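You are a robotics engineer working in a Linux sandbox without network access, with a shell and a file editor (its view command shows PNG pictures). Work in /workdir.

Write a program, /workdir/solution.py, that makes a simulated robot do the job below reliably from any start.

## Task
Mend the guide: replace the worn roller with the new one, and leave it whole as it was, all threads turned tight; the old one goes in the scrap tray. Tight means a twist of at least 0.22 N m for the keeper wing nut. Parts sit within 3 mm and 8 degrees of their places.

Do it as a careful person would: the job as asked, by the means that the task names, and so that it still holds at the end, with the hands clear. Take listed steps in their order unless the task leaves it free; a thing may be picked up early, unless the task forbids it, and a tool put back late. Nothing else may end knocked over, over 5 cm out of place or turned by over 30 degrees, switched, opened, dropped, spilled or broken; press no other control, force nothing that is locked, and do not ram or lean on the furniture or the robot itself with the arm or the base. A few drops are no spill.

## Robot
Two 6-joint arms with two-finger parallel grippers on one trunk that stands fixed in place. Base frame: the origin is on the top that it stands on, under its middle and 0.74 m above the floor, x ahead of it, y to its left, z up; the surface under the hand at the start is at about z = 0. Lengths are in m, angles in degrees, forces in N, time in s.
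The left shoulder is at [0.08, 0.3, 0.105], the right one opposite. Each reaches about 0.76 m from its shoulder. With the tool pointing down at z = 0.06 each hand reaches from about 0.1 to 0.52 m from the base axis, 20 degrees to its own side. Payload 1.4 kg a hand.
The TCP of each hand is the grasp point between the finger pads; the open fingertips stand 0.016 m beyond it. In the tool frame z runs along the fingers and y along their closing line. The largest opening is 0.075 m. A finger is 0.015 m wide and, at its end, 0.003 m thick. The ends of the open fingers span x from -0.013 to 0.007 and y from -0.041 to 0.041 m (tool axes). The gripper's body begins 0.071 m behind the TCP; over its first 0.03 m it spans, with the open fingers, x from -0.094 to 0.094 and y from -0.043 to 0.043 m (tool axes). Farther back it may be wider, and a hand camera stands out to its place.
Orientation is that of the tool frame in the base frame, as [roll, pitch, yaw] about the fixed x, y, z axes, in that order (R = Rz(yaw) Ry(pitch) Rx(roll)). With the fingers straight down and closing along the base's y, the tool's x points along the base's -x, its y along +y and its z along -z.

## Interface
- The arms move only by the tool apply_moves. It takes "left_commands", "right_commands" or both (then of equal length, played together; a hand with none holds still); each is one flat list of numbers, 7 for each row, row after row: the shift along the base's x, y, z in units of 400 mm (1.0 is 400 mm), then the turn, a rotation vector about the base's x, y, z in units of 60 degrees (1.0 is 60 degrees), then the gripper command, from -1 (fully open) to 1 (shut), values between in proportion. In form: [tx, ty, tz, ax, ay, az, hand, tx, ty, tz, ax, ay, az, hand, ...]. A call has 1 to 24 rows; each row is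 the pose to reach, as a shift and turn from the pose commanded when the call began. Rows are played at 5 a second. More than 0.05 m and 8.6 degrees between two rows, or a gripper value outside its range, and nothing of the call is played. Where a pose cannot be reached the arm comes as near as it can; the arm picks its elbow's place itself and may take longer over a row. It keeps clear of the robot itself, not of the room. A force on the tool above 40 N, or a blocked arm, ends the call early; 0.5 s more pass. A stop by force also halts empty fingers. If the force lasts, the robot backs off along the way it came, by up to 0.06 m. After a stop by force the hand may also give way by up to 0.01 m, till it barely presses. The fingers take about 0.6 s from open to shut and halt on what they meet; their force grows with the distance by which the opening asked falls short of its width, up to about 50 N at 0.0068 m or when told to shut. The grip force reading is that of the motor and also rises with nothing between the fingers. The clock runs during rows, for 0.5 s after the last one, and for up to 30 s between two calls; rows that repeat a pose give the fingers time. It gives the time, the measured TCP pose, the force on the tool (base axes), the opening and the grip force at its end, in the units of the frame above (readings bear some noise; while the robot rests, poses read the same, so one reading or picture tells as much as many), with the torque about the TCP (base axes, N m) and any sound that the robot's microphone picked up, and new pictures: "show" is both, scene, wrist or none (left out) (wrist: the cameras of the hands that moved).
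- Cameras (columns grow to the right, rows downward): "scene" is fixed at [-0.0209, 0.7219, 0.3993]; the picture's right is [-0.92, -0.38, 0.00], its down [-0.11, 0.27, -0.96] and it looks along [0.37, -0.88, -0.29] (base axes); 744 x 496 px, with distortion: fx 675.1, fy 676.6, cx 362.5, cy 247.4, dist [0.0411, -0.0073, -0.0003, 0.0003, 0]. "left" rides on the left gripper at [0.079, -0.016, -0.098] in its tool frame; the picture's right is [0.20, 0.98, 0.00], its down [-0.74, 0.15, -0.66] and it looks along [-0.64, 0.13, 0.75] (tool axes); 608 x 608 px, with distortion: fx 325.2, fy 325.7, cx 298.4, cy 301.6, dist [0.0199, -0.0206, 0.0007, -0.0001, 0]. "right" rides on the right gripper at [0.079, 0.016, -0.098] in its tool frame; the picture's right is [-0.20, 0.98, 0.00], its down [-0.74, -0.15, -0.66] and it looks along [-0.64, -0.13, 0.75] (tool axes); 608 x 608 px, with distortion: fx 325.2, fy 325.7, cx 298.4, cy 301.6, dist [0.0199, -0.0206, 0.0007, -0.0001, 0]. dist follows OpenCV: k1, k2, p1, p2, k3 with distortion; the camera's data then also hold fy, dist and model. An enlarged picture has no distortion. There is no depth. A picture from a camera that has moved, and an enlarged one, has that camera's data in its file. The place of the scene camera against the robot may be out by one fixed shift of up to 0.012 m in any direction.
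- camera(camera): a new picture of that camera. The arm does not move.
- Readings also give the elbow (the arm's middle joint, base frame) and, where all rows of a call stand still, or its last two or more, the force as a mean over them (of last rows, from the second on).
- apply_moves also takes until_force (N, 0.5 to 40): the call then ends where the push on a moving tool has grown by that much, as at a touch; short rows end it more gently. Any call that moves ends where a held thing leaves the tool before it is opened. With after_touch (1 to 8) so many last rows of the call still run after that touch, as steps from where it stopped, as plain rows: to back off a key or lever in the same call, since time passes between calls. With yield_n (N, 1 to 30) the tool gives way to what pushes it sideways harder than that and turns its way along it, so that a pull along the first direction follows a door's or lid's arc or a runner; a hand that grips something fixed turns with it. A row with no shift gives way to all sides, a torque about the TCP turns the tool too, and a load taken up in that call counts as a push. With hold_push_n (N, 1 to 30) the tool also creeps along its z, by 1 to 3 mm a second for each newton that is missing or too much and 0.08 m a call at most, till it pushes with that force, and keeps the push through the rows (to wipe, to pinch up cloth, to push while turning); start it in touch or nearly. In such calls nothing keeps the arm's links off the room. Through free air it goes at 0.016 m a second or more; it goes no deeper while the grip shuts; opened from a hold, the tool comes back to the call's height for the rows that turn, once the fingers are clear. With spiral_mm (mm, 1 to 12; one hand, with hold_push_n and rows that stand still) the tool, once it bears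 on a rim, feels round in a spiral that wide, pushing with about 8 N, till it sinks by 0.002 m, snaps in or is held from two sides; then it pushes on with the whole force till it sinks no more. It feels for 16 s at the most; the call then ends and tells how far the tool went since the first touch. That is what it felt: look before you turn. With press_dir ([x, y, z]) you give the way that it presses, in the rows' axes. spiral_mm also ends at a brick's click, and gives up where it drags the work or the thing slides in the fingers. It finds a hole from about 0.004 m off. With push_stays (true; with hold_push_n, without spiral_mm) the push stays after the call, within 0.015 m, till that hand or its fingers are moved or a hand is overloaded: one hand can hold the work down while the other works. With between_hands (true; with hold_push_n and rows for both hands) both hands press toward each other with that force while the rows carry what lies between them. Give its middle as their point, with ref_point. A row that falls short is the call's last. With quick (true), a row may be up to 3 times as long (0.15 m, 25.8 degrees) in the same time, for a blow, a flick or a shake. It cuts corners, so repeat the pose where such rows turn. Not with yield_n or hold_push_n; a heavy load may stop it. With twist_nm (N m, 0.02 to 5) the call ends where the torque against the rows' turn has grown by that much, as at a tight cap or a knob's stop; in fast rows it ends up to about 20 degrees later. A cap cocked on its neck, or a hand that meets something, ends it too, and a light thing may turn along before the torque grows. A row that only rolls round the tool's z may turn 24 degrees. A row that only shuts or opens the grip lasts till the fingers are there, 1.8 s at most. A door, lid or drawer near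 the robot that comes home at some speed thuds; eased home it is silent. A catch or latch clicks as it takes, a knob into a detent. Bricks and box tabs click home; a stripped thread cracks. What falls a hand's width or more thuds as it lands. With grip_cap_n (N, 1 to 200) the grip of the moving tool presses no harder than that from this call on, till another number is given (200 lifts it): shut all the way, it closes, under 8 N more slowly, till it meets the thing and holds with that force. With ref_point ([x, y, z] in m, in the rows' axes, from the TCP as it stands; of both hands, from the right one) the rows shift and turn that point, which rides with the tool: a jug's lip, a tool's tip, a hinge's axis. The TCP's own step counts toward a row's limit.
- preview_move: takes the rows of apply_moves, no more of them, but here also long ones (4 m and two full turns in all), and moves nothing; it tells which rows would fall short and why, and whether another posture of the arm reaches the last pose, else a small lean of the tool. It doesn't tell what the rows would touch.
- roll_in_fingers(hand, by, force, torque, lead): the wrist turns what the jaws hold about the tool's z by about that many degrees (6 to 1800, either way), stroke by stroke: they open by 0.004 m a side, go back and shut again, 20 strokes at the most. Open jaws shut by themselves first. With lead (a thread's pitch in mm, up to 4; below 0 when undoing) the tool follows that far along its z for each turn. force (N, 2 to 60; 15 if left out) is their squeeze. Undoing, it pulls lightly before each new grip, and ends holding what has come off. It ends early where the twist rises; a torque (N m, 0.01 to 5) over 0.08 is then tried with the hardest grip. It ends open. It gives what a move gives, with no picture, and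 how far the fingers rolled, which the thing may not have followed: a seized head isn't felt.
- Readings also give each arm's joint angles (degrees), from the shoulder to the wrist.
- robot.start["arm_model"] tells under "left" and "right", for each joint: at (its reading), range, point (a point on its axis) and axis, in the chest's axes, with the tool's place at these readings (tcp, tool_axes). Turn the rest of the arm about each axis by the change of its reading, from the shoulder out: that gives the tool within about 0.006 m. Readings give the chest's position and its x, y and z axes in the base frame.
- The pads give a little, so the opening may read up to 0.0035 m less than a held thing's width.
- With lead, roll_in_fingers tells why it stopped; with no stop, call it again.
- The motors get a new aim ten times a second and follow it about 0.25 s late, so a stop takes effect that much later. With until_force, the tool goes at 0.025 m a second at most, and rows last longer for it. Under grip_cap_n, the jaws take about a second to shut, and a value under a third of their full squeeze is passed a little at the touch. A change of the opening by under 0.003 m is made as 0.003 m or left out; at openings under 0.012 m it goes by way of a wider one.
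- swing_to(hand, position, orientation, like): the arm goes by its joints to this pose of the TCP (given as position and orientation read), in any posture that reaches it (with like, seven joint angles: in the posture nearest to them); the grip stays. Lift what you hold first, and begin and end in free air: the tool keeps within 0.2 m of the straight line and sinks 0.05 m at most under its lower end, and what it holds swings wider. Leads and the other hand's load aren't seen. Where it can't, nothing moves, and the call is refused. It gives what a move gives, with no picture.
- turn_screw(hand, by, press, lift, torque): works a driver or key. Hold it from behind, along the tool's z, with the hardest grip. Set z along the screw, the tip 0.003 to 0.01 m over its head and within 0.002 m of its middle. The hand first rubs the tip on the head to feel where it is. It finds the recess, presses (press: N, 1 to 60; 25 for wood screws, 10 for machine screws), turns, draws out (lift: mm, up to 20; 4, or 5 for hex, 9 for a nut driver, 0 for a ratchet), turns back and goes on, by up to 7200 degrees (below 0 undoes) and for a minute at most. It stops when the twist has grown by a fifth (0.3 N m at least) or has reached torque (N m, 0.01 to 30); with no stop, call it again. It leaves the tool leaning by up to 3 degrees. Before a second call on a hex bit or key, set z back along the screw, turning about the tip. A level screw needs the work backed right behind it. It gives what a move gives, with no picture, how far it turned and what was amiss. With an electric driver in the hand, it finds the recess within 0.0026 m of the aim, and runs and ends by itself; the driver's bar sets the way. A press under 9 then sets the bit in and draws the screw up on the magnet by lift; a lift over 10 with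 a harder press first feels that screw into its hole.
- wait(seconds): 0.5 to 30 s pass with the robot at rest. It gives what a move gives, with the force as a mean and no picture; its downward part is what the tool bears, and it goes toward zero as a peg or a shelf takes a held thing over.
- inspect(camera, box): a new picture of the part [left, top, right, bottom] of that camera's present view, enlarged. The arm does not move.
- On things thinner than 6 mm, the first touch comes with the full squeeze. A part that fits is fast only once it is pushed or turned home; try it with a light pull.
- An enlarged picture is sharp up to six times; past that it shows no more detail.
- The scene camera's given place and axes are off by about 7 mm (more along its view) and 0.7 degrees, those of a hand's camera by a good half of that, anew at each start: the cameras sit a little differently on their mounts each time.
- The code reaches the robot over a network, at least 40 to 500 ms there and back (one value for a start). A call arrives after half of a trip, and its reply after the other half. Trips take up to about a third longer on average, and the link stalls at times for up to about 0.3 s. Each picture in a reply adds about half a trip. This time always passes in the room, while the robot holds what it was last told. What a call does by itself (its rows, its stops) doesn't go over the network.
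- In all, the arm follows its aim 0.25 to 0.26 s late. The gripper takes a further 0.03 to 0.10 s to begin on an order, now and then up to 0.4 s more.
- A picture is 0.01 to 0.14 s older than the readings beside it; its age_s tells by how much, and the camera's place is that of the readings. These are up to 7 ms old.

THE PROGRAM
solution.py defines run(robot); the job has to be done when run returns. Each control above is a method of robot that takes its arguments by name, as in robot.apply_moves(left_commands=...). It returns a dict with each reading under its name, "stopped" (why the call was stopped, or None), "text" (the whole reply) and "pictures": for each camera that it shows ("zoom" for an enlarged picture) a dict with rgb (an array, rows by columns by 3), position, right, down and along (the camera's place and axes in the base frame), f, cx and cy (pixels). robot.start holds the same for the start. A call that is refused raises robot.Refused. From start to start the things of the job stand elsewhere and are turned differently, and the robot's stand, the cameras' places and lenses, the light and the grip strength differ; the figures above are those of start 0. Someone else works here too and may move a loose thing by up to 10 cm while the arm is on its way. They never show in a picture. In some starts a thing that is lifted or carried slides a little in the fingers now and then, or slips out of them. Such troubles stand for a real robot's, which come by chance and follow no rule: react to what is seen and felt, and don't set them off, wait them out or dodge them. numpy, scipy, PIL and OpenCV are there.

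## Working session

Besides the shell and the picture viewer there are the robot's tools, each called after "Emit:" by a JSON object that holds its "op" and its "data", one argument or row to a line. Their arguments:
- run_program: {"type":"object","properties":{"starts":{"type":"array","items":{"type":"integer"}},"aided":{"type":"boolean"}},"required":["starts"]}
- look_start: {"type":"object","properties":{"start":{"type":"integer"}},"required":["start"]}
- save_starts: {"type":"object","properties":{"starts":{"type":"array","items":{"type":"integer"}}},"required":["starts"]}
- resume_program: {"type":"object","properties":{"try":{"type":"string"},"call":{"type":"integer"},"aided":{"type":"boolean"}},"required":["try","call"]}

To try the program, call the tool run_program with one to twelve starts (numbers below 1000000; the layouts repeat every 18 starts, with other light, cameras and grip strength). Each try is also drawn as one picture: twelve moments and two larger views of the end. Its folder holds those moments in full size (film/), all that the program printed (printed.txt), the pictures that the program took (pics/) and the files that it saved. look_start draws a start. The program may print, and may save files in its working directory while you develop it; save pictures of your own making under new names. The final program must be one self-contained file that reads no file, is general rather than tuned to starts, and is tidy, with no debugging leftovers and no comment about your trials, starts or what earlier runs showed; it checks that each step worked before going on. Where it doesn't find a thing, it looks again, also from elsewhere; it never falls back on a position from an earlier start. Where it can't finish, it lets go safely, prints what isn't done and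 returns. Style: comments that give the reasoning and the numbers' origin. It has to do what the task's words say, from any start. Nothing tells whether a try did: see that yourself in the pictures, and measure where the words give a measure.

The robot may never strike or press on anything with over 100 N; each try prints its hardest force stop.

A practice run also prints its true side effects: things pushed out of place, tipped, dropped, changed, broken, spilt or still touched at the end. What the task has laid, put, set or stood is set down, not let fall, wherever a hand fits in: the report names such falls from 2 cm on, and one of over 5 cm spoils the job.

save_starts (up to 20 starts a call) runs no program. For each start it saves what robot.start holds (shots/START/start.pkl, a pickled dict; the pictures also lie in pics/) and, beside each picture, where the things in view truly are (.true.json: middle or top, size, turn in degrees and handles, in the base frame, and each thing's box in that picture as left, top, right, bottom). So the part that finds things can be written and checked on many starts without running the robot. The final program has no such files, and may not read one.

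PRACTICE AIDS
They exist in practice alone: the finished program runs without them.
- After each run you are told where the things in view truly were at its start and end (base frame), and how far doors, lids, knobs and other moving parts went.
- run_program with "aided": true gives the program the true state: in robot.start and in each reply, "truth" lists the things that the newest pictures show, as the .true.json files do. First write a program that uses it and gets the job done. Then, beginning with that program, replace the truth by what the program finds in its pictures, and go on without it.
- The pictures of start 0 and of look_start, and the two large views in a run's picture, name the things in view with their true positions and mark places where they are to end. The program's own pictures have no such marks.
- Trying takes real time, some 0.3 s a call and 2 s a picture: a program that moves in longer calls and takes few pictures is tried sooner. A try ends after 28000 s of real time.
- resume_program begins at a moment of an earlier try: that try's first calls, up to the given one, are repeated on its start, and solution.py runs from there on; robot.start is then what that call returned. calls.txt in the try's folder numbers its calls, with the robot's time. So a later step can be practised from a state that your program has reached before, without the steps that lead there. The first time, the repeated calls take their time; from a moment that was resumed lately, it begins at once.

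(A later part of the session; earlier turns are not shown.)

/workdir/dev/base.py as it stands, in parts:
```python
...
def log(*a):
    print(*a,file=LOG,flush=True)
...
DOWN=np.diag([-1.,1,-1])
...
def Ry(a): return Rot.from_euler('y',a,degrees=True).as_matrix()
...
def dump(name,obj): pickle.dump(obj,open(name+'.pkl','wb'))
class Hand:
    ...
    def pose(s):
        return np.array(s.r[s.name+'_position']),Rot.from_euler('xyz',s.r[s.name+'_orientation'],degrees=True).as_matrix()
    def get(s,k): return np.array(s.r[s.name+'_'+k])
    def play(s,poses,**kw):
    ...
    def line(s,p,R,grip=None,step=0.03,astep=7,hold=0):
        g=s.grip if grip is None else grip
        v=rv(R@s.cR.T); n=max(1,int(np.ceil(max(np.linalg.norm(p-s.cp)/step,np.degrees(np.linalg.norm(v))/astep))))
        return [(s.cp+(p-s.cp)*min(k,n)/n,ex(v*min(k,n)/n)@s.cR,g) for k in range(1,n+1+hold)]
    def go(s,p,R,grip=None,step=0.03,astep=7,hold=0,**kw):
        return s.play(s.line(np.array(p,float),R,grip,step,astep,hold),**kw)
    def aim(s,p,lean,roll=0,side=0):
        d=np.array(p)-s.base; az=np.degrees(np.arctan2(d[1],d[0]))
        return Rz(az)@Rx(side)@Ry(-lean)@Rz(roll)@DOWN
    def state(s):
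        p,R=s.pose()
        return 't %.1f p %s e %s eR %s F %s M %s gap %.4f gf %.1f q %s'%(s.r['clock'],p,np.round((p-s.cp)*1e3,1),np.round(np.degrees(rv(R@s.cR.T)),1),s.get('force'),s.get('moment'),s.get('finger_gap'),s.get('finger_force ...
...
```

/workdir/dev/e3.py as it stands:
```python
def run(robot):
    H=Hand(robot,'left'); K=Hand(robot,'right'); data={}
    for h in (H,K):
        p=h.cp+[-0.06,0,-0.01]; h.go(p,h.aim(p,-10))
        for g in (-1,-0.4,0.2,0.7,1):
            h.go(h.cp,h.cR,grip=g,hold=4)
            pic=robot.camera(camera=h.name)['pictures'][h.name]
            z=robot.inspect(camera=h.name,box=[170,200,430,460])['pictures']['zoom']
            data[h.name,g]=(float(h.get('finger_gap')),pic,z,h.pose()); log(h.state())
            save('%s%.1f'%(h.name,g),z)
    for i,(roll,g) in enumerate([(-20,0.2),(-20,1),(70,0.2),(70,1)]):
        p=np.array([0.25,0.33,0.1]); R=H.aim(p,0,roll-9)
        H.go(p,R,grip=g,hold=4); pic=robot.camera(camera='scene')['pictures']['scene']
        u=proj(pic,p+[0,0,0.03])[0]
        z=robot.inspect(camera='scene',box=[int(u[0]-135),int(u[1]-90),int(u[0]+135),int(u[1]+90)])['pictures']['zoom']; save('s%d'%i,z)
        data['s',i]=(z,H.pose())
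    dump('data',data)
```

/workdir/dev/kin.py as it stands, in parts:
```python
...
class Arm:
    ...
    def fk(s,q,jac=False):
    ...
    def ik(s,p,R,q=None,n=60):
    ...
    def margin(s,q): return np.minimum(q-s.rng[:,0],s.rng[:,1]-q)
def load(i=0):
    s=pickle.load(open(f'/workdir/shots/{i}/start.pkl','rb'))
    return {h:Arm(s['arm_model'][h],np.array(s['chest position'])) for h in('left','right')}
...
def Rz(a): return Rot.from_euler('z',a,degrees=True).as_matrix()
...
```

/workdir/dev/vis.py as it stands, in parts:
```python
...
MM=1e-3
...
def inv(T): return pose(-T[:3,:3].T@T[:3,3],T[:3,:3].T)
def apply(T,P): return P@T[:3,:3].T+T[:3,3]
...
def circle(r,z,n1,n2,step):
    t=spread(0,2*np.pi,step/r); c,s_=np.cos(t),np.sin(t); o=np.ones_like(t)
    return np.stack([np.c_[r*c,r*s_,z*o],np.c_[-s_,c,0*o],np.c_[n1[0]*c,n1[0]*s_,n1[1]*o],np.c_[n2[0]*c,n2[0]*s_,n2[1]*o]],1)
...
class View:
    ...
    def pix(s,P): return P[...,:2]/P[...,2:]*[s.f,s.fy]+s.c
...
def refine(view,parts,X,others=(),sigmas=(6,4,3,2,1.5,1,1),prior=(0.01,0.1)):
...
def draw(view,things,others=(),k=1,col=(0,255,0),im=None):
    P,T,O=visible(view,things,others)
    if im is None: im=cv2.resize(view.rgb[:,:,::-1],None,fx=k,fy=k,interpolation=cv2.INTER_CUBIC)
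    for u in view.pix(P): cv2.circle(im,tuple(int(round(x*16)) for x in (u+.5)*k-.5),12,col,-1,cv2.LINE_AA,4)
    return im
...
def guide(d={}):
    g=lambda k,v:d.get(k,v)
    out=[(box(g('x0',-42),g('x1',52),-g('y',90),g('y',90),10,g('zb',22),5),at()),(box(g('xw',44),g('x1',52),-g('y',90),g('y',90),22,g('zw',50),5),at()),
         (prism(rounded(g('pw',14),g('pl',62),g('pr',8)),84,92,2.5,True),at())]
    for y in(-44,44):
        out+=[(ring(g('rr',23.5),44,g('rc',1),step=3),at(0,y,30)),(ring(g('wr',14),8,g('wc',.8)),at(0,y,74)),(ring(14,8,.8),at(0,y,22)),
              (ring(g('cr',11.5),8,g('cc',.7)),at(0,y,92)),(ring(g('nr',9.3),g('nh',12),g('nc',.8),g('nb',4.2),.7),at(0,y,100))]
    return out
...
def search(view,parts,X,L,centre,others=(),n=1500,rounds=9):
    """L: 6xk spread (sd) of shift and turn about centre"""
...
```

View /tmp/p.png

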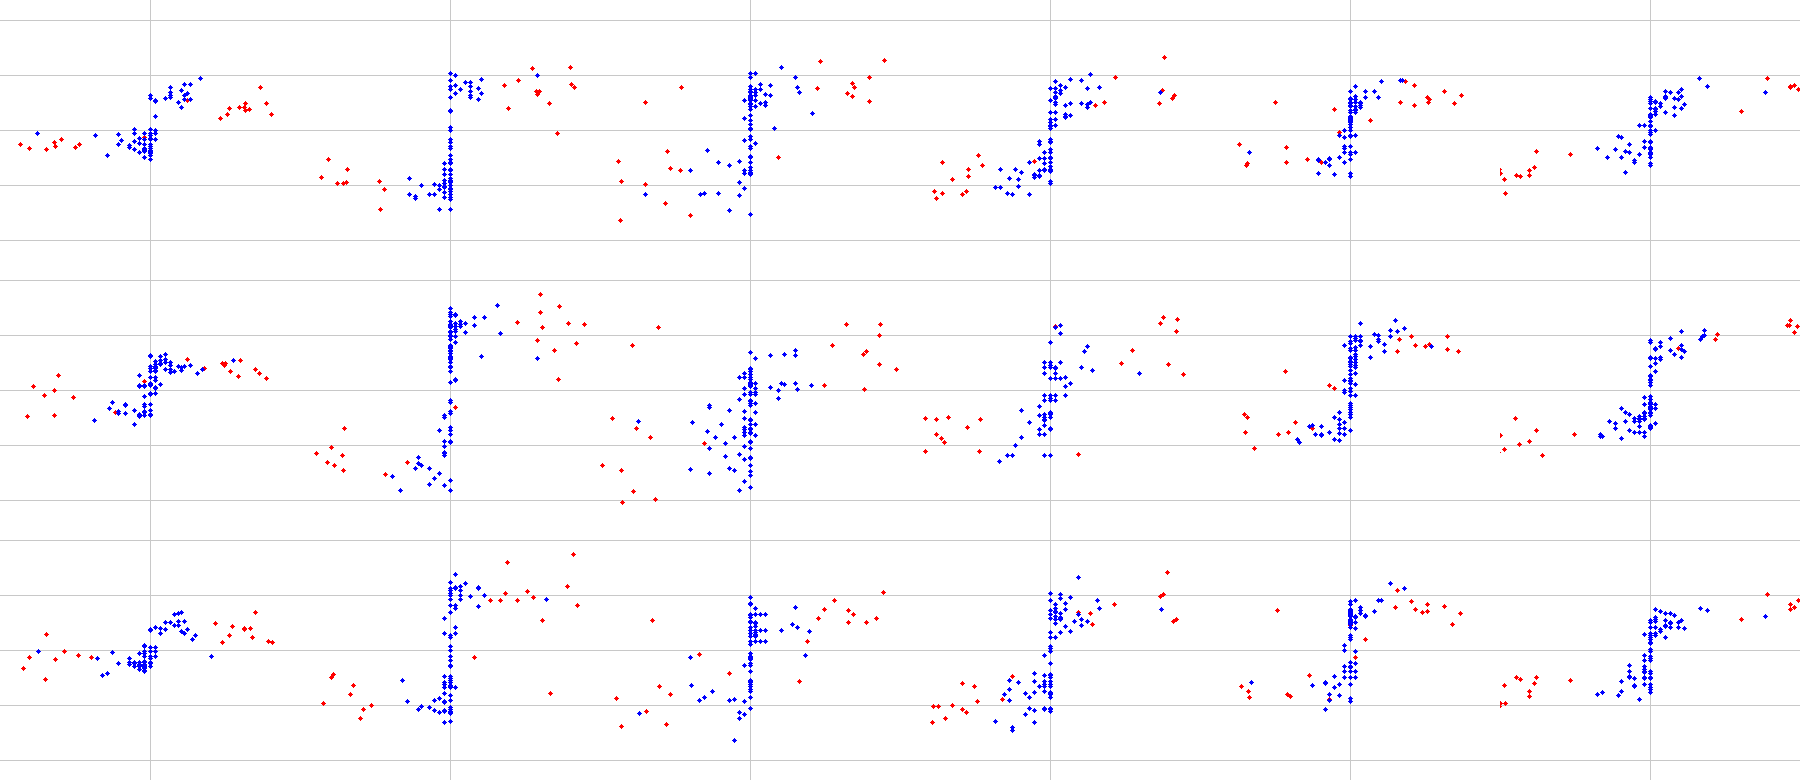

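```bash
cd /workdir; cat > dev/e4.py <<'EOF'
import sys; sys.path.insert(0,'/workdir/dev')
from kin import Arm
def run(robot):
    rng=np.random.default_rng(1)
    H=Hand(robot,'left'); A=Arm(robot.start['arm_model']['left'],np.array(robot.start['chest position']))
    p=np.array([0.35,0.22,0.15]); R=H.aim(p,18); H.go(p,R,hold=2)
    q0,_=A.ik(p,R); b=np.array([.45,1.2,1.1,.9,.75,.7]); sg=np.array([1,1,-1,-1,1,1])
    rec=[]
    pats={'none':np.zeros(1),'p2a2':np.linspace(2,.6,10)*(-1)**np.arange(10),'p2a3':np.linspace(3,.6,16)*(-1)**np.arange(16),
      'p4':np.linspace(1.8,.6,20)*(-1)**(np.arange(20)//2),'p2a3s':np.linspace(3,1,8)*(-1)**np.arange(8),'p2c':np.r_[1,np.full(14,2),1]*(-1)**np.arange(16)}
    for name,pat in pats.items():
        for k in range(14):
            q=q0+rng.uniform(-1,1,6)*.8
            H.play([(*A.fk(q+a*b*sg),-1) for a in np.r_[pat,0,0]])
            qm=H.get('joint angles')[[0,1,3,4,5,6]]; qm,_=A.ik(*H.pose(),qm)
            rec.append((name,q,qm,H.pose()[0]-A.fk(q)[0]))
        e=np.array([(r[2]-r[1]) for r in rec[-14:]]); c=np.array([r[3] for r in rec[-14:]])*1e3
        log(name,'mean',e.mean(0).round(2),'sd',e.std(0).round(2),'cart',c.mean(0).round(1),c.std(0).round(2))
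    dump('data',rec)
EOF
cat dev/base.py dev/e4.py > solution.py
```

```text
(no output)
```

Emit:
{"op": "run_program", "data": {
  "starts": [1],
  "aided": true
}}

```text
start 1: the program crashed; ended at 73 s after 30 calls; force stops 0; side effects: none; picture: runs/007_start1/film.png
truly, at the start (base frame, m): new roller middle [0.235, -0.2, 0.032], turned 125.0 degrees; new roller middle [0.39, -0.019, 0.052], turned -90.0 degrees; keeper plate middle [0.39, 0.025, 0.088], turned -90.0 degrees; spacer collar middle [0.39, 0.069, 0.096], turned -90.0 degrees; spacer collar middle [0.39, -0.019, 0.096], turned -90.0 degrees; keeper wing nut middle [0.39, 0.069, 0.111], turned -90.0 degrees; keeper wing nut middle [0.39, -0.019, 0.111], turned -90.0 degrees; worn roller middle [0.39, 0.069, 0.052], turned -90.0 degrees; guide scrap top [0.373, -0.201, 0.014], turned 6.0 degrees; scrap tray middle [0.373, -0.201, 0.024], turned 6.0 degrees; guide bracket middle [0.395, 0.025, 0.062], turned -90.0 degrees; gate guide kitting board middle [0.375, 0.025, 0.008], turned -90.0 degrees; green work t-shirt middle [0.343, 0.592, 0.044], its own corners (two of the hem, then the upper outer ends) [[0.437, 0.6, 0.003], [0.333, 0.574, 0.002], [0.424, 0.721, 0.012], [0.412, 0.533, 0.001]], the middle of its top edge [0.233, 0.624, 0.005], 12% lying open; guide leaflet middle [0.648, 0.039, 0.133], turned -89.0 degrees
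truly, at the end (base frame, m): new roller middle [0.235, -0.2, 0.032], turned 125.0 degrees; new roller middle [0.39, -0.019, 0.052], turned -90.0 degrees; keeper plate middle [0.39, 0.025, 0.088], turned -90.0 degrees; spacer collar middle [0.39, 0.069, 0.096], turned -90.0 degrees; spacer collar middle [0.39, -0.019, 0.096], turned -90.0 degrees; keeper wing nut middle [0.39, 0.069, 0.111], turned -90.0 degrees; keeper wing nut middle [0.39, -0.019, 0.111], turned -90.0 degrees; worn roller middle [0.39, 0.069, 0.052], turned -90.0 degrees; guide scrap top [0.373, -0.201, 0.014], turned 6.0 degrees; scrap tray middle [0.373, -0.201, 0.024], turned 6.0 degrees; guide bracket middle [0.395, 0.025, 0.062], turned -90.0 degrees; gate guide kitting board middle [0.375, 0.025, 0.008], turned -90.0 degrees; guide leaflet middle [0.648, 0.039, 0.133], turned -89.0 degrees; green work t-shirt middle [0.343, 0.592, 0.044], its own corners (two of the hem, then the upper outer ends) [[0.437, 0.6, 0.003], [0.333, 0.574, 0.002], [0.424, 0.721, 0.012], [0.412, 0.533, 0.001]], the middle of its top edge [0.233, 0.624, 0.005], 12% lying open
Traceback (most recent call last):
  File "solution.py", line 63, in run
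    H.play([(*A.fk(q+a*b*sg),-1) for a in np.r_[pat,0,0]])
    ~~~~~~^^^^^^^^^^^^^^^^^^^^^^^^^^^^^^^^^^^^^^^^^^^^^^^^
  File "solution.py", line 27, in play
    s.r=s.robot.apply_moves(**{s.name+'_commands':[float(x) for x in rows]},**kw)
        ~~~~~~~~~~~~~~~~~~~^^^^^^^^^^^^^^^^^^^^^^^^^^^^^^^^^^^^^^^^^^^^^^^^^^^^^^
Refused: row 2 steps farther than a row can; nothing moved
```

```bash
cd /workdir; cat $(ls -d runs/* | tail -1)/log.txt
```

```text
none mean [ 0.03  0.35 -0.58  0.21 -0.25  0.21] sd [0.28 0.44 0.23 0.46 0.35 0.39] cart [ 1.3 -1.4  1. ] [1.99 1.96 1.79]
p2a2 mean [ 0.01  0.32  0.17 -0.12  0.09  0.1 ] sd [0.17 0.2  0.28 0.16 0.18 0.22] cart [ 0.1  0.1 -2.3] [1.07 0.95 1.08]
```

```bash
cd /workdir; python3 - <<'EOF'
import sys; sys.path.insert(0,'/workdir/dev')
from kin import *
np.set_printoptions(precision=2,suppress=True,linewidth=160)
A=load(1)['left']; q,_=A.ik(np.array([0.41,0.3,0.13]),Ry(-18)@DOWN); print(q); J=A.fk(q,True)[2]; print(J[:3]*np.pi/180*1e3); print(J[3:])
s=open('dev/e4.py').read()
s=s.replace("sg=np.array([1,1,-1,-1,1,1])","sg=np.array([1,1,-1,1,1,1])").replace("pats={'none':np.zeros(1),","pats={")
open('dev/e4.py','w').write(s)
EOF
cat dev/base.py dev/e4.py > solution.py
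```

```text
[-0.03  9.9  92.26 59.84 89.99 -0.03]
[[ 0.    0.44 -4.1  -4.23 -0.    0.  ]
 [-6.11  0.   -0.   -0.    2.9  -0.77]
 [ 0.   -5.76 -4.97 -0.57 -0.    0.  ]]
[[ 0.   -0.   -0.   -0.    0.95 -0.31]
 [ 0.    1.    1.    1.    0.   -0.  ]
 [-1.    0.    0.    0.    0.31  0.95]]
```

Emit:
{"op": "run_program", "data": {
  "starts": [15],
  "aided": true
}}

```text
start 15: the program ran to its end; ended at 290 s after 71 calls; force stops 0; side effects: none; picture: runs/008_start15/film.png
truly, at the start (base frame, m): bronze washer middle [0.34, 0.119, 0.026], turned -90.0 degrees; bronze washer middle [0.34, 0.031, 0.026], turned -90.0 degrees; bronze washer middle [0.34, 0.119, 0.078], turned -90.0 degrees; bronze washer middle [0.34, 0.031, 0.078], turned -90.0 degrees; new roller middle [0.273, -0.061, 0.032], turned 78.0 degrees; new roller middle [0.34, 0.031, 0.052], turned -90.0 degrees; keeper plate middle [0.34, 0.075, 0.088], turned -90.0 degrees; spacer collar middle [0.34, 0.119, 0.096], turned -90.0 degrees; spacer collar middle [0.34, 0.031, 0.096], turned -90.0 degrees; keeper wing nut middle [0.34, 0.119, 0.111], turned -90.0 degrees; keeper wing nut middle [0.34, 0.031, 0.111], turned -90.0 degrees; worn roller middle [0.34, 0.119, 0.052], turned -90.0 degrees; guide scrap top [0.4, -0.16, 0.014], turned -90.0 degrees; scrap tray middle [0.4, -0.16, 0.024], turned -90.0 degrees; guide bracket middle [0.345, 0.075, 0.062], turned -90.0 degrees; gate guide kitting board middle [0.325, 0.075, 0.008], turned -90.0 degrees
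truly, at the end (base frame, m): bronze washer middle [0.34, 0.119, 0.026], turned -90.0 degrees; bronze washer middle [0.34, 0.031, 0.026], turned -90.0 degrees; bronze washer middle [0.34, 0.119, 0.078], turned -90.0 degrees; bronze washer middle [0.34, 0.031, 0.078], turned -90.0 degrees; new roller middle [0.273, -0.061, 0.032], turned 78.0 degrees; new roller middle [0.34, 0.031, 0.052], turned -90.0 degrees; keeper plate middle [0.34, 0.075, 0.088], turned -90.0 degrees; spacer collar middle [0.34, 0.119, 0.096], turned -90.0 degrees; spacer collar middle [0.34, 0.031, 0.096], turned -90.0 degrees; keeper wing nut middle [0.34, 0.119, 0.111], turned -90.0 degrees; keeper wing nut middle [0.34, 0.031, 0.111], turned -90.0 degrees; worn roller middle [0.34, 0.119, 0.052], turned -90.0 degrees; guide scrap top [0.4, -0.16, 0.014], turned -90.0 degrees; scrap tray middle [0.4, -0.16, 0.024], turned -90.0 degrees; guide bracket middle [0.345, 0.075, 0.062], turned -90.0 degrees; gate guide kitting board middle [0.325, 0.075, 0.008], turned -90.0 degrees
```

```bash
cd /workdir; cat $(ls -d runs/* | tail -1)/log.txt
```

```text
p2a2 mean [0.03 0.25 0.02 0.05 0.09 0.13] sd [0.09 0.07 0.08 0.19 0.13 0.17] cart [-0.1  0.  -1.4] [0.81 0.63 0.26]
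p2a3 mean [-0.    0.09  0.19 -0.    0.08  0.08] sd [0.06 0.06 0.07 0.05 0.05 0.09] cart [-0.6  0.4 -1.4] [0.15 0.31 0.2 ]
p4 mean [0.03 0.11 0.08 0.08 0.08 0.05] sd [0.05 0.07 0.13 0.12 0.06 0.08] cart [-0.5  0.2 -1. ] [0.25 0.26 0.58]
p2a3s mean [0.08 0.14 0.16 0.04 0.11 0.09] sd [0.06 0.08 0.09 0.11 0.07 0.11] cart [-0.7  0.  -1.5] [0.31 0.33 0.2 ]
p2c mean [0.01 0.22 0.11 0.09 0.1  0.06] sd [0.07 0.09 0.11 0.09 0.08 0.14] cart [-0.6  0.3 -1.7] [0.38 0.36 0.22]
```

```bash
cd /workdir
cat > /tmp/a.py <<'EOF'
import sys; sys.path.insert(0,'/workdir/dev')
from kin import *
np.set_printoptions(precision=2,suppress=True,linewidth=160)
for st in (6,1,10):
    start,rec,data=pickle.load(open(f'runs/005_start{st}/data.pkl','rb'))
    A=Arm(start['arm_model']['left'],np.array(start['chest position'])); E=[];T=[]
    for tag,cp,cR,r in rec:
        qm=np.array(r['left_joint angles'])[[0,1,3,4,5,6]]
        qc,_=A.ik(cp,cR,qm); J=A.fk(qm,True)[2]; E.append(np.radians(qm-qc)); T.append(J.T@np.r_[r['left_force'],r['left_moment']])
    E=np.array(E);T=np.array(T)
    print([np.polyfit(E[:,j],T[:,j],1)[0].round(1).item() for j in range(6)],[np.corrcoef(E[:,j],T[:,j])[0,1].round(2).item() for j in range(6)])
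A=load(1)['left']
for z in(0.105,0.122):
  print('tip z',z)
  for r in (0.333,0.37,0.40,0.426,0.459):
    out=[]
    for lean in (0,10,20,30,40):
        rg=[]
        for sg in(-1,1):
            q=None; last=None
            for th in np.arange(0,140,4):
                R=Rz(sg*th)@Ry(-lean)@DOWN; q,e=A.ik(np.array([0.06+r,0.3,z])-R@[0.002,0,0.016],R,q)
                if e>1e-3 or A.margin(q).min()<3:
                    if last is not None or lean>0: break
                else: last=th
            rg.append(last)
        out.append('%d:%s'%(lean,rg[1]))
    print('  r',r,out)
EOF
python3 /tmp/a.py
```

```text
[12.5, -6.3, 36.9, -8.9, 1.8, 0.8] [0.46, -0.33, 0.83, -0.27, 0.16, 0.19]
[13.0, -3.8, 32.2, -12.0, 0.8, 1.6] [0.33, -0.21, 0.68, -0.25, 0.09, 0.4]
[18.0, -2.9, 32.5, -7.1, -0.2, 1.6] [0.43, -0.18, 0.79, -0.28, -0.02, 0.37]
tip z 0.105
  r 0.333 ['0:120', '10:116', '20:104', '30:92', '40:88']
  r 0.37 ['0:120', '10:116', '20:96', '30:88', '40:84']
  r 0.4 ['0:120', '10:100', '20:88', '30:84', '40:84']
  r 0.426 ['0:120', '10:72', '20:80', '30:80', '40:80']
  r 0.459 ['0:None', '10:None', '20:68', '30:72', '40:76']
tip z 0.122
  r 0.333 ['0:120', '10:112', '20:96', '30:88', '40:84']
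  r 0.37 ['0:120', '10:96', '20:88', '30:84', '40:80']
  r 0.4 ['0:120', '10:76', '20:80', '30:80', '40:80']
  r 0.426 ['0:None', '10:40', '20:72', '30:76', '40:76']
  r 0.459 ['0:None', '10:None', '20:56', '30:68', '40:72']
```

```bash
cd /workdir
cat > /tmp/a.py <<'EOF'
import sys,pickle,time; sys.path.insert(0,'/workdir/dev')
from vis import *
data=pickle.load(open('runs/004_start6/data.pkl','rb'))
G=guide(dict(cr=11,rc=.8)); W=pose((0.34,0.075,0)); ims=[]
def rect(v,X,x,k=12):
    y0,y1,z0,z1=20,68,78,126
    ys,zs=np.meshgrid(np.arange(y0*k,y1*k)/k,np.arange(z1*k,z0*k,-1)/k)
    u=v.pix(apply(X,np.stack([0*ys+x,ys,zs],-1)*MM)).astype(np.float32)
    im=cv2.remap(v.rgb[:,:,::-1],u[...,0],u[...,1],cv2.INTER_CUBIC)
    for y in range(24,y1,5): cv2.line(im,((y-y0)*k,0),((y-y0)*k,9999),(255,255,0),1); cv2.putText(im,str(y-44),((y-y0)*k+2,12),0,.4,(0,0,255))
    for z in range(80,z1,5): cv2.line(im,(0,(z1-z)*k),(9999,(z1-z)*k),(255,255,0),1); cv2.putText(im,str(z),(2,(z1-z)*k-2),0,.4,(0,0,255))
    return im
for i in (7,2,1):
    r,z=data[i]
    v=View(r['pictures']['left']); X0=inv(v.read)@W
    X=search(v,G,X0,np.diag([.006]*3+[.05]*3),np.array([0,0,.126]))
    X,sc=refine(v,G,X,sigmas=(3,2,1.5,1,1)); vz=View(z)
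    if i!=1: ims.append(rect(vz,X,-2))
    else: ims.append(draw(vz,[(s,X@Y) for s,Y in G])[:576])
cv2.imwrite('/tmp/p.png',np.hstack(ims))
EOF
python3 /tmp/a.py
```

```text
(no output)
```

View /tmp/p.png

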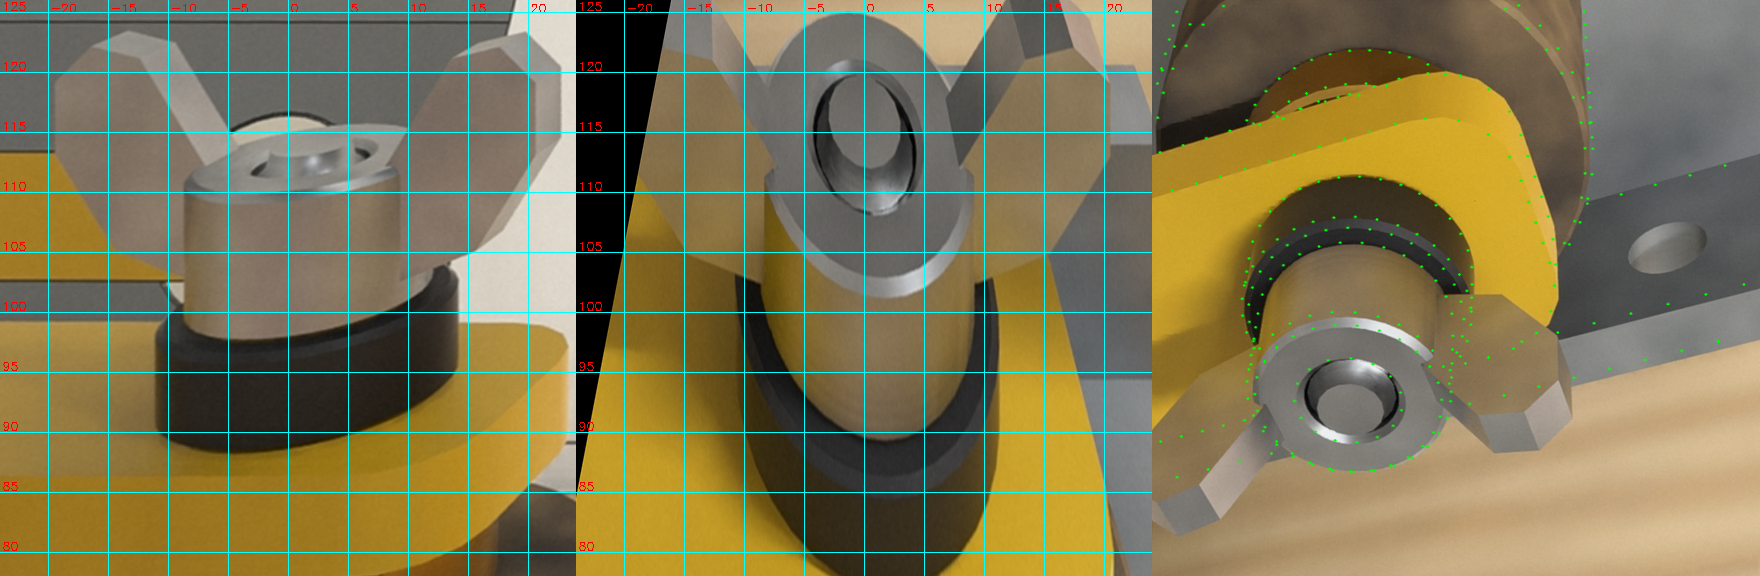

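```bash
mkdir -p /workdir/src; cd /workdir/src; cat > 10_geometry.py <<'EOF'
import itertools

import cv2
import numpy as np
from scipy.spatial import ConvexHull
from scipy.spatial.transform import Rotation

MM = 0.001
DEG = np.pi / 180
UP = np.array([0.0, 0.0, 1.0])


# ---------------------------------------------------------------- geometry
# Poses are 4 x 4 matrices. A twist is a shift followed by a rotation vector.

def pose(position=(0, 0, 0), rotation=None):
    T = np.eye(4)
    T[:3, 3] = position
    if rotation is not None:
        T[:3, :3] = rotation
    return T


def inverse(T):
    return pose(-T[:3, :3].T @ T[:3, 3], T[:3, :3].T)


def carry(T, points):
    return np.asarray(points) @ T[:3, :3].T + T[:3, 3]


def rot(vector):
    return Rotation.from_rotvec(vector).as_matrix()


def rotvec(R):
    return Rotation.from_matrix(R).as_rotvec()


def yawed(angle):
    return rot(UP * angle)


def unit(v):
    return v / np.linalg.norm(v, axis=-1, keepdims=True)


def wrap(angle, period=2 * np.pi):
    return (angle + period / 2) % period - period / 2


def at(x=0, y=0, z=0, yaw=0):
    """A level pose, from millimetres."""
    return pose(np.array([x, y, z]) * MM, yawed(yaw))


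def shifted(T, shift):
    return pose(T[:3, 3] + shift, T[:3, :3])


def raised(T, height):
    return shifted(T, UP * height)


def turned(T, vector, centre):
    R = rot(vector)
    return pose(centre - R @ centre, R) @ T


def twist(start, end):
    return np.r_[end[:3, 3] - start[:3, 3], rotvec(end[:3, :3] @ start[:3, :3].T)]


def twisted(T, step):
    return pose(T[:3, 3] + step[:3], rot(step[3:]) @ T[:3, :3])


def heading(T):
    return np.arctan2(T[1, 0], T[0, 0])


def tilt(T):
    return np.arccos(np.clip(T[2, 2], -1, 1))


def spread(a, b, step):
    count = max(1, round(abs(b - a) / step))
    return a + (b - a) * (np.arange(count) + 0.5) / count

EOF
cat > 20_shapes.py <<'EOF'

# ------------------------------------------------------------------ shapes

class Solid:
    """A convex piece of a part, which shows edges and hides what lies behind it.

    edges holds samples of [point, tangent, normal of one face, normal of the other];
    side is the (radius, bottom, top, step) of a round wall about the z axis.
    """

    def __init__(self, corners, edges=(), side=None):
        self.corners = np.asarray(corners)
        self.planes = np.unique(ConvexHull(corners).equations.round(7), axis=0)
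        self.edges = np.concatenate([np.zeros((0, 4, 3)), *edges])
        self.side = side

    def outline(self, eye):
        """Points and tangents of the edges that face the eye."""
        sight = unit(eye - self.edges[:, 0])
        facing = np.einsum("ij,ikj->ik", sight, self.edges[:, 2:]).max(1) > 0.03
        points, tangents = [self.edges[facing, 0]], [self.edges[facing, 1]]
        distance = np.hypot(eye[0], eye[1])
        if self.side and distance > 1.05 * self.side[0]:
            radius, *span = self.side
            heights = spread(*span)[:, None] * UP
            for sign in (-1, 1):
                angle = np.arctan2(eye[1], eye[0]) + sign * np.arccos(radius / distance)
                points.append(heights + [radius * np.cos(angle), radius * np.sin(angle), 0])
                tangents.append(np.tile(UP, (len(heights), 1)))
        return np.concatenate(points), np.concatenate(tangents)

    def clearance(self, points):
        """A lower bound of the points' distance from the solid."""
        return (points @ self.planes[:, :3].T + self.planes[:, 3]).max(-1)

    def hides(self, points, eye, margin):
        """Whether the line of sight to each point cuts the solid, grown by margin."""
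        a = points @ self.planes[:, :3].T + self.planes[:, 3] - margin
        b = eye @ self.planes[:, :3].T + self.planes[:, 3] - margin
        cut = a / np.where(a == b, 1, a - b)
        enter = np.where(a > 0, np.where(b < 0, cut, 2), 0).max(1)
        leave = np.where(b > 0, np.where(a < 0, cut, -1), 1).min(1)
        return enter < leave


def circle(radius, z, faces, step, centre=(0, 0)):
    """Edge samples round the z axis; faces are two normals as (outward, upward)."""
    angle = spread(0, 2 * np.pi, step / radius)
    out = np.c_[np.cos(angle), np.sin(angle), 0 * angle]
    return np.stack([out * radius + [*centre, z], np.cross(UP, out),
                     *[out * r + UP * u for r, u in faces]], 1)


def mouths(radius, height, step, centre=(0, 0)):
    """The two rims of a through hole."""
    return [circle(radius, z, [(0, way)] * 2, step, centre) for z, way in ((0, -1), (height, 1))]


def cylinder(radius, height, chamfer, bore=0, step=1.5):
    """From millimetres; bore is the radius of the hole's mouth."""
    r, h, c, bore, step = np.array([radius, height, chamfer, bore, step]) * MM
    profile = [(r - c, 0), (r, c), (r, h - c), (r - c, h)]
    faces = [(0, -1), (0.707, -0.707), (1, 0), (0.707, 0.707), (0, 1)]
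    edges = [circle(*profile[i], faces[i:i + 2], step) for i in range(4)]
    if bore:
        edges += mouths(bore, h, step)
    corners = [(r * np.cos(a), r * np.sin(a), z) for a in spread(0, 2 * np.pi, 0.4) for z in (0, h)]
    return Solid(corners, edges, (r, c, h - c, step))


def prism(outline, bottom, top, step=3, rounded=False, more_edges=()):
    """From millimetres; the outline runs anticlockwise. Rounded corners show no edge."""
    outline, bottom, top, step = np.array(outline) * MM, bottom * MM, top * MM, step * MM
    outline = np.c_[outline, np.zeros(len(outline))]
    sides = np.roll(outline, -1, 0) - outline
    along = unit(sides)
    out = np.cross(along, UP)
    edges = []
    for i, corner in enumerate(outline):
        for z, face in ((bottom, -UP), (top, UP)):
            edges += [[corner + along[i] * s + UP * z, along[i], out[i], face]
                      for s in spread(0, np.linalg.norm(sides[i]), step)]
        if not rounded:
            edges += [[corner + UP * z, UP, out[i - 1], out[i]] for z in spread(bottom, top, step)]
    return Solid(np.r_[outline + UP * bottom, outline + UP * top], [np.array(edges), *more_edges])


def block(x0, x1, y0, y1, bottom, top, step=4):
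    return prism([(x0, y0), (x1, y0), (x1, y1), (x0, y1)], bottom, top, step)


def rounded_outline(half_x, half_y, radius):
    return [(sx * (half_x - radius) + radius * np.cos(a), sy * (half_y - radius) + radius * np.sin(a))
            for k, (sx, sy) in enumerate([(1, 1), (-1, 1), (-1, -1), (1, -1)])
            for a in np.linspace(k, k + 1, 5) * np.pi / 2]


def placed(T, body):
    """A body is a list of (solid, pose)."""
    return [(solid, T @ place) for solid, place in body]


# The world frame is the guide's own: its origin lies on the bench midway between the two
# posts, x points to the bracket's upright wall, y along the posts. All sizes are those of
# the guide's parts; a part's origin is the middle of its underside.
BOARD = 16 * MM
POST_Y = 44 * MM
STUD_TOP = 113 * MM
WING = [(7.5, 2.2), (15, 5), (20, 13), (20, 19), (17, 22), (13, 21), (7.5, 12)]

BRACKET = [(block(-42, 52, -90, 90, 10, 22), at()), (block(44, 52, -90, 90, 22, 50), at())]
for _y in (-44, 44):
    BRACKET += [(cylinder(6, 62, 0.3, step=2), at(0, _y, 22)),
                (cylinder(4, 30, 1.2, step=1), at(0, _y, 83))]

WASHER = [(cylinder(13.7, 8, 0.8, 7), at())]
ROLLER = [(cylinder(23, 44, 0.8, 7, step=2.5), at())]
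COLLAR = [(cylinder(11, 8, 0.8, 5), at())]
PLATE = [(prism(rounded_outline(14, 62, 8), 0, 8, 2.5, True,
                mouths(5 * MM, 8 * MM, 1.5 * MM, (0, POST_Y))
                + mouths(5 * MM, 8 * MM, 1.5 * MM, (0, -POST_Y))), at())]
NUT = [(cylinder(9, 12, 0.8, 4.9), at())] + [
    (prism(WING, -2, 2, 1.5), pose(rotation=yawed(a) @ rot([np.pi / 2, 0, 0]))) for a in (0, np.pi)]

# One finger in the tool's axes, in millimetres, with y counted outward from its pad.
FINGER_TIP = [(-3.6, 0, 16), (7, 0, 15.5), (7.3, 2.9, 15), (-3.6, 2.9, 16)]
FINGER_KNEE = [(-30, 0, -11.5), (8, 0, -11.5), (6.8, 7.7, -11.5), (-30, 7.7, -11.5)]
FINGER_ROOT = [(-70, 1, -58), (10, 1, -58), (8, 25, -58), (-70, 25, -58)]
PAD_EDGES = [((7, 0, 15.5), (-3.6, 0, 16)), ((-3.6, 0, 16), (-17, 0, 2.4)),
             ((-17, 0, 2.4), (-47, 2.2, -29.5))]
BACK_EDGES = [((7.3, 2.9, 15), (6.8, 7.7, -11.5)), ((6.8, 7.7, -11.5), (7.5, 20, -43))]


def finger(side):
    """The finger on the tool's +y or -y side, as two convex pieces."""
    scale = np.array([1, side, 1]) * MM
    edges = []
    for lines, face in ((PAD_EDGES, [0, -side, 0]), (BACK_EDGES, [1, 0, 0])):
        for a, b in np.array(lines) * scale:
            edges += [[a + (b - a) * s, unit(b - a), face, face] for s in np.linspace(0.1, 0.9, 14)]
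    return [Solid(np.array(FINGER_TIP + FINGER_KNEE) * scale, [np.array(edges)]),
            Solid(np.array(FINGER_KNEE + FINGER_ROOT) * scale)]


FINGERS = {side: finger(side) for side in (-1, 1)}
PALM = Solid(np.array(list(itertools.product((-94, 14), (-60, 60), (-110, -58)))) * MM)


def fingers(gap):
    return [(solid, pose((0, side * gap / 2, 0))) for side in FINGERS for solid in FINGERS[side]]

EOF
cat > 30_vision.py <<'EOF'

# ------------------------------------------------------------------ vision
# Things are found by laying the edges of their known shapes on the edges of a picture.

BINS = 12
RANDOM = np.random.default_rng(0)


class View:
    """A picture without distortion. Points are in the camera's frame."""

    def __init__(self, picture):
        self.rgb = picture["rgb"]
        self.size = np.array(self.rgb.shape[1::-1])
        self.focal = np.array([picture["f"], picture.get("fy", picture["f"])])
        self.centre = np.array([picture["cx"], picture["cy"]])
        if "dist" in picture:
            K = np.r_[np.c_[np.diag(self.focal), self.centre], [UP]]
            maps = cv2.initUndistortRectifyMap(K, np.array(picture["dist"], float), None, K,
                                               self.rgb.shape[1::-1], cv2.CV_32FC1)
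            self.rgb = cv2.remap(self.rgb, *maps, cv2.INTER_CUBIC, borderMode=cv2.BORDER_REPLICATE)
        # On a log scale an edge is as strong in the shade as in the light.
        self.log = np.log(cv2.GaussianBlur(self.rgb.astype(np.float32), (0, 0), 0.7) + 20)
        self.distances = None

    def pixels(self, points):
        return points[..., :2] / np.maximum(points[..., 2:], 0.005) * self.focal + self.centre

    def rays(self, pixels):
        flat = (np.atleast_2d(pixels) - self.centre) / self.focal
        return np.c_[flat, np.ones(len(flat))]

    def inside(self, points):
        pixels = self.pixels(points)
        return (points[..., 2] > 0.02) & ((pixels > 4) & (pixels < self.size - 5)).all(-1)

    def sample(self, image, pixels):
        x, y = np.moveaxis(pixels.astype(np.float32), -1, 0)
        return cv2.remap(image, x, y, cv2.INTER_LINEAR, borderMode=cv2.BORDER_REPLICATE)

    def edge_distances(self):
        """For each of BINS directions, every pixel's distance from an edge that runs that way."""
        if self.distances is None:
            image = cv2.GaussianBlur(self.log, (0, 0), 0.8)
            gx, gy = (cv2.Sobel(image, cv2.CV_32F, *order) / 8 for order in ((1, 0), (0, 1)))
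            xx, yy, xy = (gx * gx).sum(2), (gy * gy).sum(2), (gx * gy).sum(2)
            angle = np.arctan2(2 * xy, xx - yy) / 2
            strength = 4000 * np.sqrt((xx + yy) / 2 + np.hypot((xx - yy) / 2, xy))
            edges = cv2.Canny((strength * np.cos(angle)).astype(np.int16),
                              (strength * np.sin(angle)).astype(np.int16), 80, 160, L2gradient=True)
            self.distances = np.stack([
                cv2.distanceTransform(
                    ((edges == 0) | (abs(wrap(angle - k * np.pi / BINS, np.pi)) > 17 * DEG))
                    .astype(np.uint8), cv2.DIST_L2, 3) for k in range(BINS)])
        return self.distances

    def agreement(self, points, tangents, motions, blur):
        """How well the edge samples lie on like edges after each of many motions, 0 to 1."""
        turns = motions[:, :3, :3].transpose(0, 2, 1).astype(np.float32)
        points = points.astype(np.float32) @ turns + motions[:, None, :3, 3].astype(np.float32)
        tangents = tangents.astype(np.float32) @ turns
        run = tangents[..., :2] * points[..., 2:] - points[..., :2] * tangents[..., 2:]
        way = np.rint(np.arctan2(run[..., 0], -run[..., 1]) * BINS / np.pi).astype(int) % BINS
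        pixels = np.rint(self.pixels(points)).astype(int)
        inside = ((pixels >= 0) & (pixels < self.size)).all(-1)
        distance = self.edge_distances()[way, pixels[..., 1] * inside, pixels[..., 0] * inside]
        return np.where(inside, 1 / (1 + (distance / blur) ** 2), 0.25).mean(1)

    def match(self, points, tangents, blur):
        """For each edge sample its normal, the way along it to the nearest edge, and a weight."""
        pixels = self.pixels(points)
        along = unit(self.pixels(points + 1e-4 * tangents) - pixels)
        normal = np.c_[along[:, 1], -along[:, 0]]
        reach = np.ceil(2.5 * blur) + 1
        steps = np.arange(-reach, reach + 0.1, 0.5)
        lines = pixels[:, None] + steps[:, None] * normal[:, None]
        profile = sum(self.sample(self.log, lines + s * along[:, None]) for s in (-1.5, 0, 1.5)) / 3
        slope = np.linalg.norm(profile[:, 2:] - profile[:, :-2], axis=2)
        before, here, after, steps = slope[:, :-2], slope[:, 1:-1], slope[:, 2:], steps[2:-2]
        weight = ((here >= before) & (here > after)) * here ** 2 / (here ** 2 + 0.04 ** 2) \
            * np.exp(-0.5 * (steps / blur) ** 2)
        best = np.arange(len(points)), weight.argmax(1)
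        bend = np.minimum(before[best] - 2 * here[best] + after[best], -1e-9)
        offset = steps[best[1]] + np.clip(0.25 * (before[best] - after[best]) / bend, -0.5, 0.5)
        return normal, offset, weight[best]


def unhidden(points, others, margin):
    seen = np.ones(len(points), bool)
    for solid, place in others:
        back = inverse(place)
        seen &= ~solid.hides(carry(back, points), back[:3, 3], margin)
    return seen


def visible_edges(body, others):
    """Edge samples of a body that the camera sees past its own pieces and the others."""
    points, tangents, owner = [], [], []
    for i, (solid, place) in enumerate(body):
        p, t = solid.outline(inverse(place)[:3, 3])
        points.append(carry(place, p))
        tangents.append(t @ place[:3, :3].T)
        owner.append(np.full(len(p), i))
    points, tangents, owner = map(np.concatenate, (points, tangents, owner))
    seen = unhidden(points, others, -0.2 * MM)
    for i, piece in enumerate(body):
        seen &= unhidden(points, [piece], -0.2 * MM) | (owner == i)
    return points[seen], tangents[seen]


class Fit:
    """The pose of a body in the camera's frame, from one or more views taken at one place.

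    guess is what is believed beforehand, and doubt its standard deviation as a twist along
    and about the axes of the pose pivot. score is the share of the body's edges that the
    last view confirms, and count is how many samples of them it could see.
    """

    def __init__(self, views, body, guess, pivot, doubt, others=(), seek=1000):
        self.body, self.guess, self.pivot, self.others = body, guess, pivot, others
        self.doubt = np.asarray(doubt, float)
        self.state = np.zeros(6)
        self.score, self.count, self.information = 0.0, 0, np.zeros((6, 6))
        if seek:
            self.seek(views[0], seek)
        for used in range(1, len(views) + 1):
            for blur in (3, 2, 1.4, 1):
                self.refine(views[:used], blur)
        self.pose = self.motions(self.state[None])[0] @ guess

    def motions(self, states):
        steps = states * self.doubt
        local = np.tile(np.eye(4), (len(steps), 1, 1))
        local[:, :3, :3], local[:, :3, 3] = rot(steps[:, 3:]), steps[:, :3]
        return self.pivot @ local @ inverse(self.pivot)

    def edges(self):
        """The motion from the guess so far, and the edge samples that are visible after it."""
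        motion = self.motions(self.state[None])[0]
        return motion, *visible_edges(placed(motion @ self.guess, self.body), self.others)

    def seek(self, view, count):
        """Narrow a cloud of random poses down to the best few, as the edges get sharper."""
        states = RANDOM.normal(size=(3 * count, 6))
        for turn in range(9):
            if turn % 3 == 0:
                motion, points, tangents = self.edges()
                some = RANDOM.permutation(np.flatnonzero(view.inside(points)))[:200]
                if len(some) < 10:
                    return
                back = inverse(motion)
                points, tangents = carry(back, points[some]), tangents[some] @ back[:3, :3].T
            scale = 0.72 ** turn
            merit = view.agreement(points, tangents, self.motions(states), max(1.5, 7 * scale))
            best = states[np.argsort(0.002 * (states ** 2).sum(1) - merit)[:40]]
            states = np.r_[best, RANDOM.choice(best, count) + RANDOM.normal(size=(count, 6)) * 0.45 * scale]
            self.state = best[0]

    def refine(self, views, blur):
        """Gauss-Newton steps on the distances to the nearest edges."""
        first, all_points, all_tangents = self.edges()
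        axes = self.pivot[:3, :3]
        for _ in range(3):
            motion = self.motions(self.state[None])[0]
            since = motion @ inverse(first)
            centre = carry(motion, self.pivot[:3, 3])
            information, pull = np.zeros((6, 6)), np.zeros(6)
            for view in views:
                inside = view.inside(carry(since, all_points))
                self.score, self.count = 0.0, inside.sum()
                if self.count < 10:
                    continue
                points = carry(since, all_points[inside])
                normal, offset, weight = view.match(points, all_tangents[inside] @ since[:3, :3].T, blur)
                across = normal * view.focal
                rate = np.c_[across, -(across * points[:, :2]).sum(1) / points[:, 2]] / points[:, 2:]
                J = np.c_[rate @ axes, np.cross(points - centre, rate) @ axes]
                # Neighbouring samples err alike, so each counts as uncertain by twice the blur.
                information += J.T @ (J * weight[:, None]) / (2 * blur) ** 2
                pull += J.T @ (weight * offset) / (2 * blur) ** 2
                self.score = weight.mean()
            self.information = information
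            self.state = self.state + np.linalg.solve(
                information * np.outer(self.doubt, self.doubt) + np.eye(6), pull * self.doubt - self.state)

EOF
cat > /workdir/dev/tools.py <<'EOF'
import sys,glob,pickle
for f in sorted(glob.glob('/workdir/src/*.py')): exec(compile(open(f).read(),f,'exec'))
np.set_printoptions(precision=2,suppress=True,linewidth=170)
def draw(view,body,others=(),im=None,col=(0,255,0),k=1):
    P,T=visible_edges(body,others); P=P[view.inside(P)]
    if im is None: im=cv2.resize(view.rgb[:,:,::-1],None,fx=k,fy=k,interpolation=cv2.INTER_CUBIC)
    for u in view.pixels(P): cv2.circle(im,tuple(int(round(x*16)) for x in (u+.5)*k-.5),10,col,-1,cv2.LINE_AA,4)
    return im
def campose(pic): return pose(pic['position'],Rotation.from_matrix(np.c_[pic['right'],pic['down'],pic['along']]).as_matrix())
def tile(ims,cols):
    ims=list(ims)
    while len(ims)%cols: ims.append(np.zeros_like(ims[0]))
    return np.vstack([np.hstack(ims[i:i+cols]) for i in range(0,len(ims),cols)])
EOF
cat > /tmp/a.py <<'EOF'
exec(open('/workdir/dev/tools.py').read())
import time
data=pickle.load(open('/workdir/runs/004_start6/data.pkl','rb'))
def model(d):
    G=list(BRACKET)+[(prism(rounded_outline(d['pw'],d['pl'],d['pr']),0,8,2.5,True),at(0,0,84))]
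    wing=[(7.5,d['w0']),(d['w1r'],d['w1z']),(d['w2r'],d['w2z']),(d['w2r'],d['w3z']),(d['w4r'],d['w4z']),(d['w5r'],d['w5z']),(d['w6r'],12)]
    for y in(-44,44):
        G+=[(cylinder(d['rr'] if y<0 else d['ro'],44,d['rc'],step=2.5),at(0,y,30)),(cylinder(d['wr'],8,d['wc']),at(0,y,74)),(cylinder(d['cr'],8,d['cc']),at(0,y,92)),(cylinder(d['nr'],d['nh'],d['nc'],d['nb']),at(0,y,100))]
        G+=[(prism(wing,-d['wt'],d['wt'],1.5),at(0,y,100)@pose(rotation=yawed(a+np.pi/2)@rot([np.pi/2,0,0]))) for a in(0,np.pi)]
    return G
d=dict(pw=14,pl=62,pr=8,rr=23,ro=23,rc=.8,wr=13.7,wc=.8,cr=11,cc=.8,nr=9,nh=12,nc=.8,nb=4.9,wt=2,w0=2.2,w1r=15,w1z=5,w2r=20,w2z=13,w3z=19,w4r=17,w4z=22,w5r=13,w5z=21,w6r=7.5)
VS=[];XS=[];G=model(d); F=placed(inverse(campose(data[0][0]['pictures']['left'])),[])
piv=pose((0,0,.13))
for r,z in data:
    t=time.time(); vs=[View(r['pictures']['left']),View(z)]
    f=Fit(vs,G,inverse(campose(r['pictures']['left']))@pose((.34,.075,0)),piv,[.006]*3+[.05]*3); VS.append(vs); XS.append(f.pose); print(f.score,time.time()-t)
def score(d):
    G=model(d); tot=0
    for vs,X in zip(VS,XS):
        P,T=visible_edges(placed(X,G),[])
        for v in vs:
            m=v.inside(P); tot+=v.match(P[m],T[m],1.0)[2].mean()
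    return tot/len(VS)/2
for it,sc in enumerate((1,.5,.25)):
    for k in d:
        offs=np.array([0,-.6,-.4,-.2,.2,.4,.6])*sc; s=np.array([score({**d,k:d[k]+o}) for o in offs]); d[k]+=offs[s.argmax()]
    G=model(d); XS=[Fit(vs,G,X,piv,[.006]*3+[.05]*3,seek=0).pose for vs,X in zip(VS,XS)]
    print({k:float(round(x,2)) for k,x in d.items()},score(d))
cv2.imwrite('/tmp/p.png',tile([draw(VS[i][1],placed(XS[i],G)) for i in(1,4,7)],3))
EOF
python3 /tmp/a.py
```

```text
0.5323563777749305 0.5209274291992188
0.5267436468292935 0.474257230758667
0.4994578554563631 0.46855783462524414
0.5006146499838959 0.4747629165649414
0.44576866513812186 0.4749126434326172
0.3950469554998823 0.48320722579956055
0.5992959830489466 0.47960352897644043
0.5546072981404685 0.4960160255432129
{'pw': 14.0, 'pl': 62.0, 'pr': 8.0, 'rr': 23.2, 'ro': 23.0, 'rc': 0.8, 'wr': 13.9, 'wc': 0.6, 'cr': 11.0, 'cc': 0.8, 'nr': 9.0, 'nh': 12.2, 'nc': 0.6, 'nb': 4.9, 'wt': 2.2, 'w0': 2.0, 'w1r': 15.0, 'w1z': 5.0, 'w2r': 20.0, 'w2z': 13.0, 'w3z': 19.0, 'w4r': 17.0, 'w4z': 22.0, 'w5r': 12.8, 'w5z': 21.0, 'w6r': 7.5} 0.671774125343331
{'pw': 14.0, 'pl': 62.0, 'pr': 8.0, 'rr': 23.2, 'ro': 23.0, 'rc': 0.7, 'wr': 13.9, 'wc': 0.6, 'cr': 11.0, 'cc': 0.7, 'nr': 9.0, 'nh': 12.1, 'nc': 0.6, 'nb': 5.0, 'wt': 2.2, 'w0': 2.0, 'w1r': 15.0, 'w1z': 5.0, 'w2r': 20.0, 'w2z': 13.1, 'w3z': 19.2, 'w4r': 17.0, 'w4z': 22.1, 'w5r': 12.9, 'w5z': 21.1, 'w6r': 7.5} 0.702530575773347
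{'pw': 14.0, 'pl': 62.05, 'pr': 8.05, 'rr': 23.2, 'ro': 23.0, 'rc': 0.65, 'wr': 13.9, 'wc': 0.65, 'cr': 10.95, 'cc': 0.65, 'nr': 9.0, 'nh': 12.1, 'nc': 0.65, 'nb': 4.95, 'wt': 2.25, 'w0': 2.05, 'w1r': 15.0, 'w1z': 5.0, 'w2r': 20.0, 'w2z': 13.1, 'w3z': 19.1, 'w4r': 17.0, 'w4z': 22.15, 'w5r': 12.95, 'w5z': 21.1, 'w6r': 7.45} 0.7211296114351559
```

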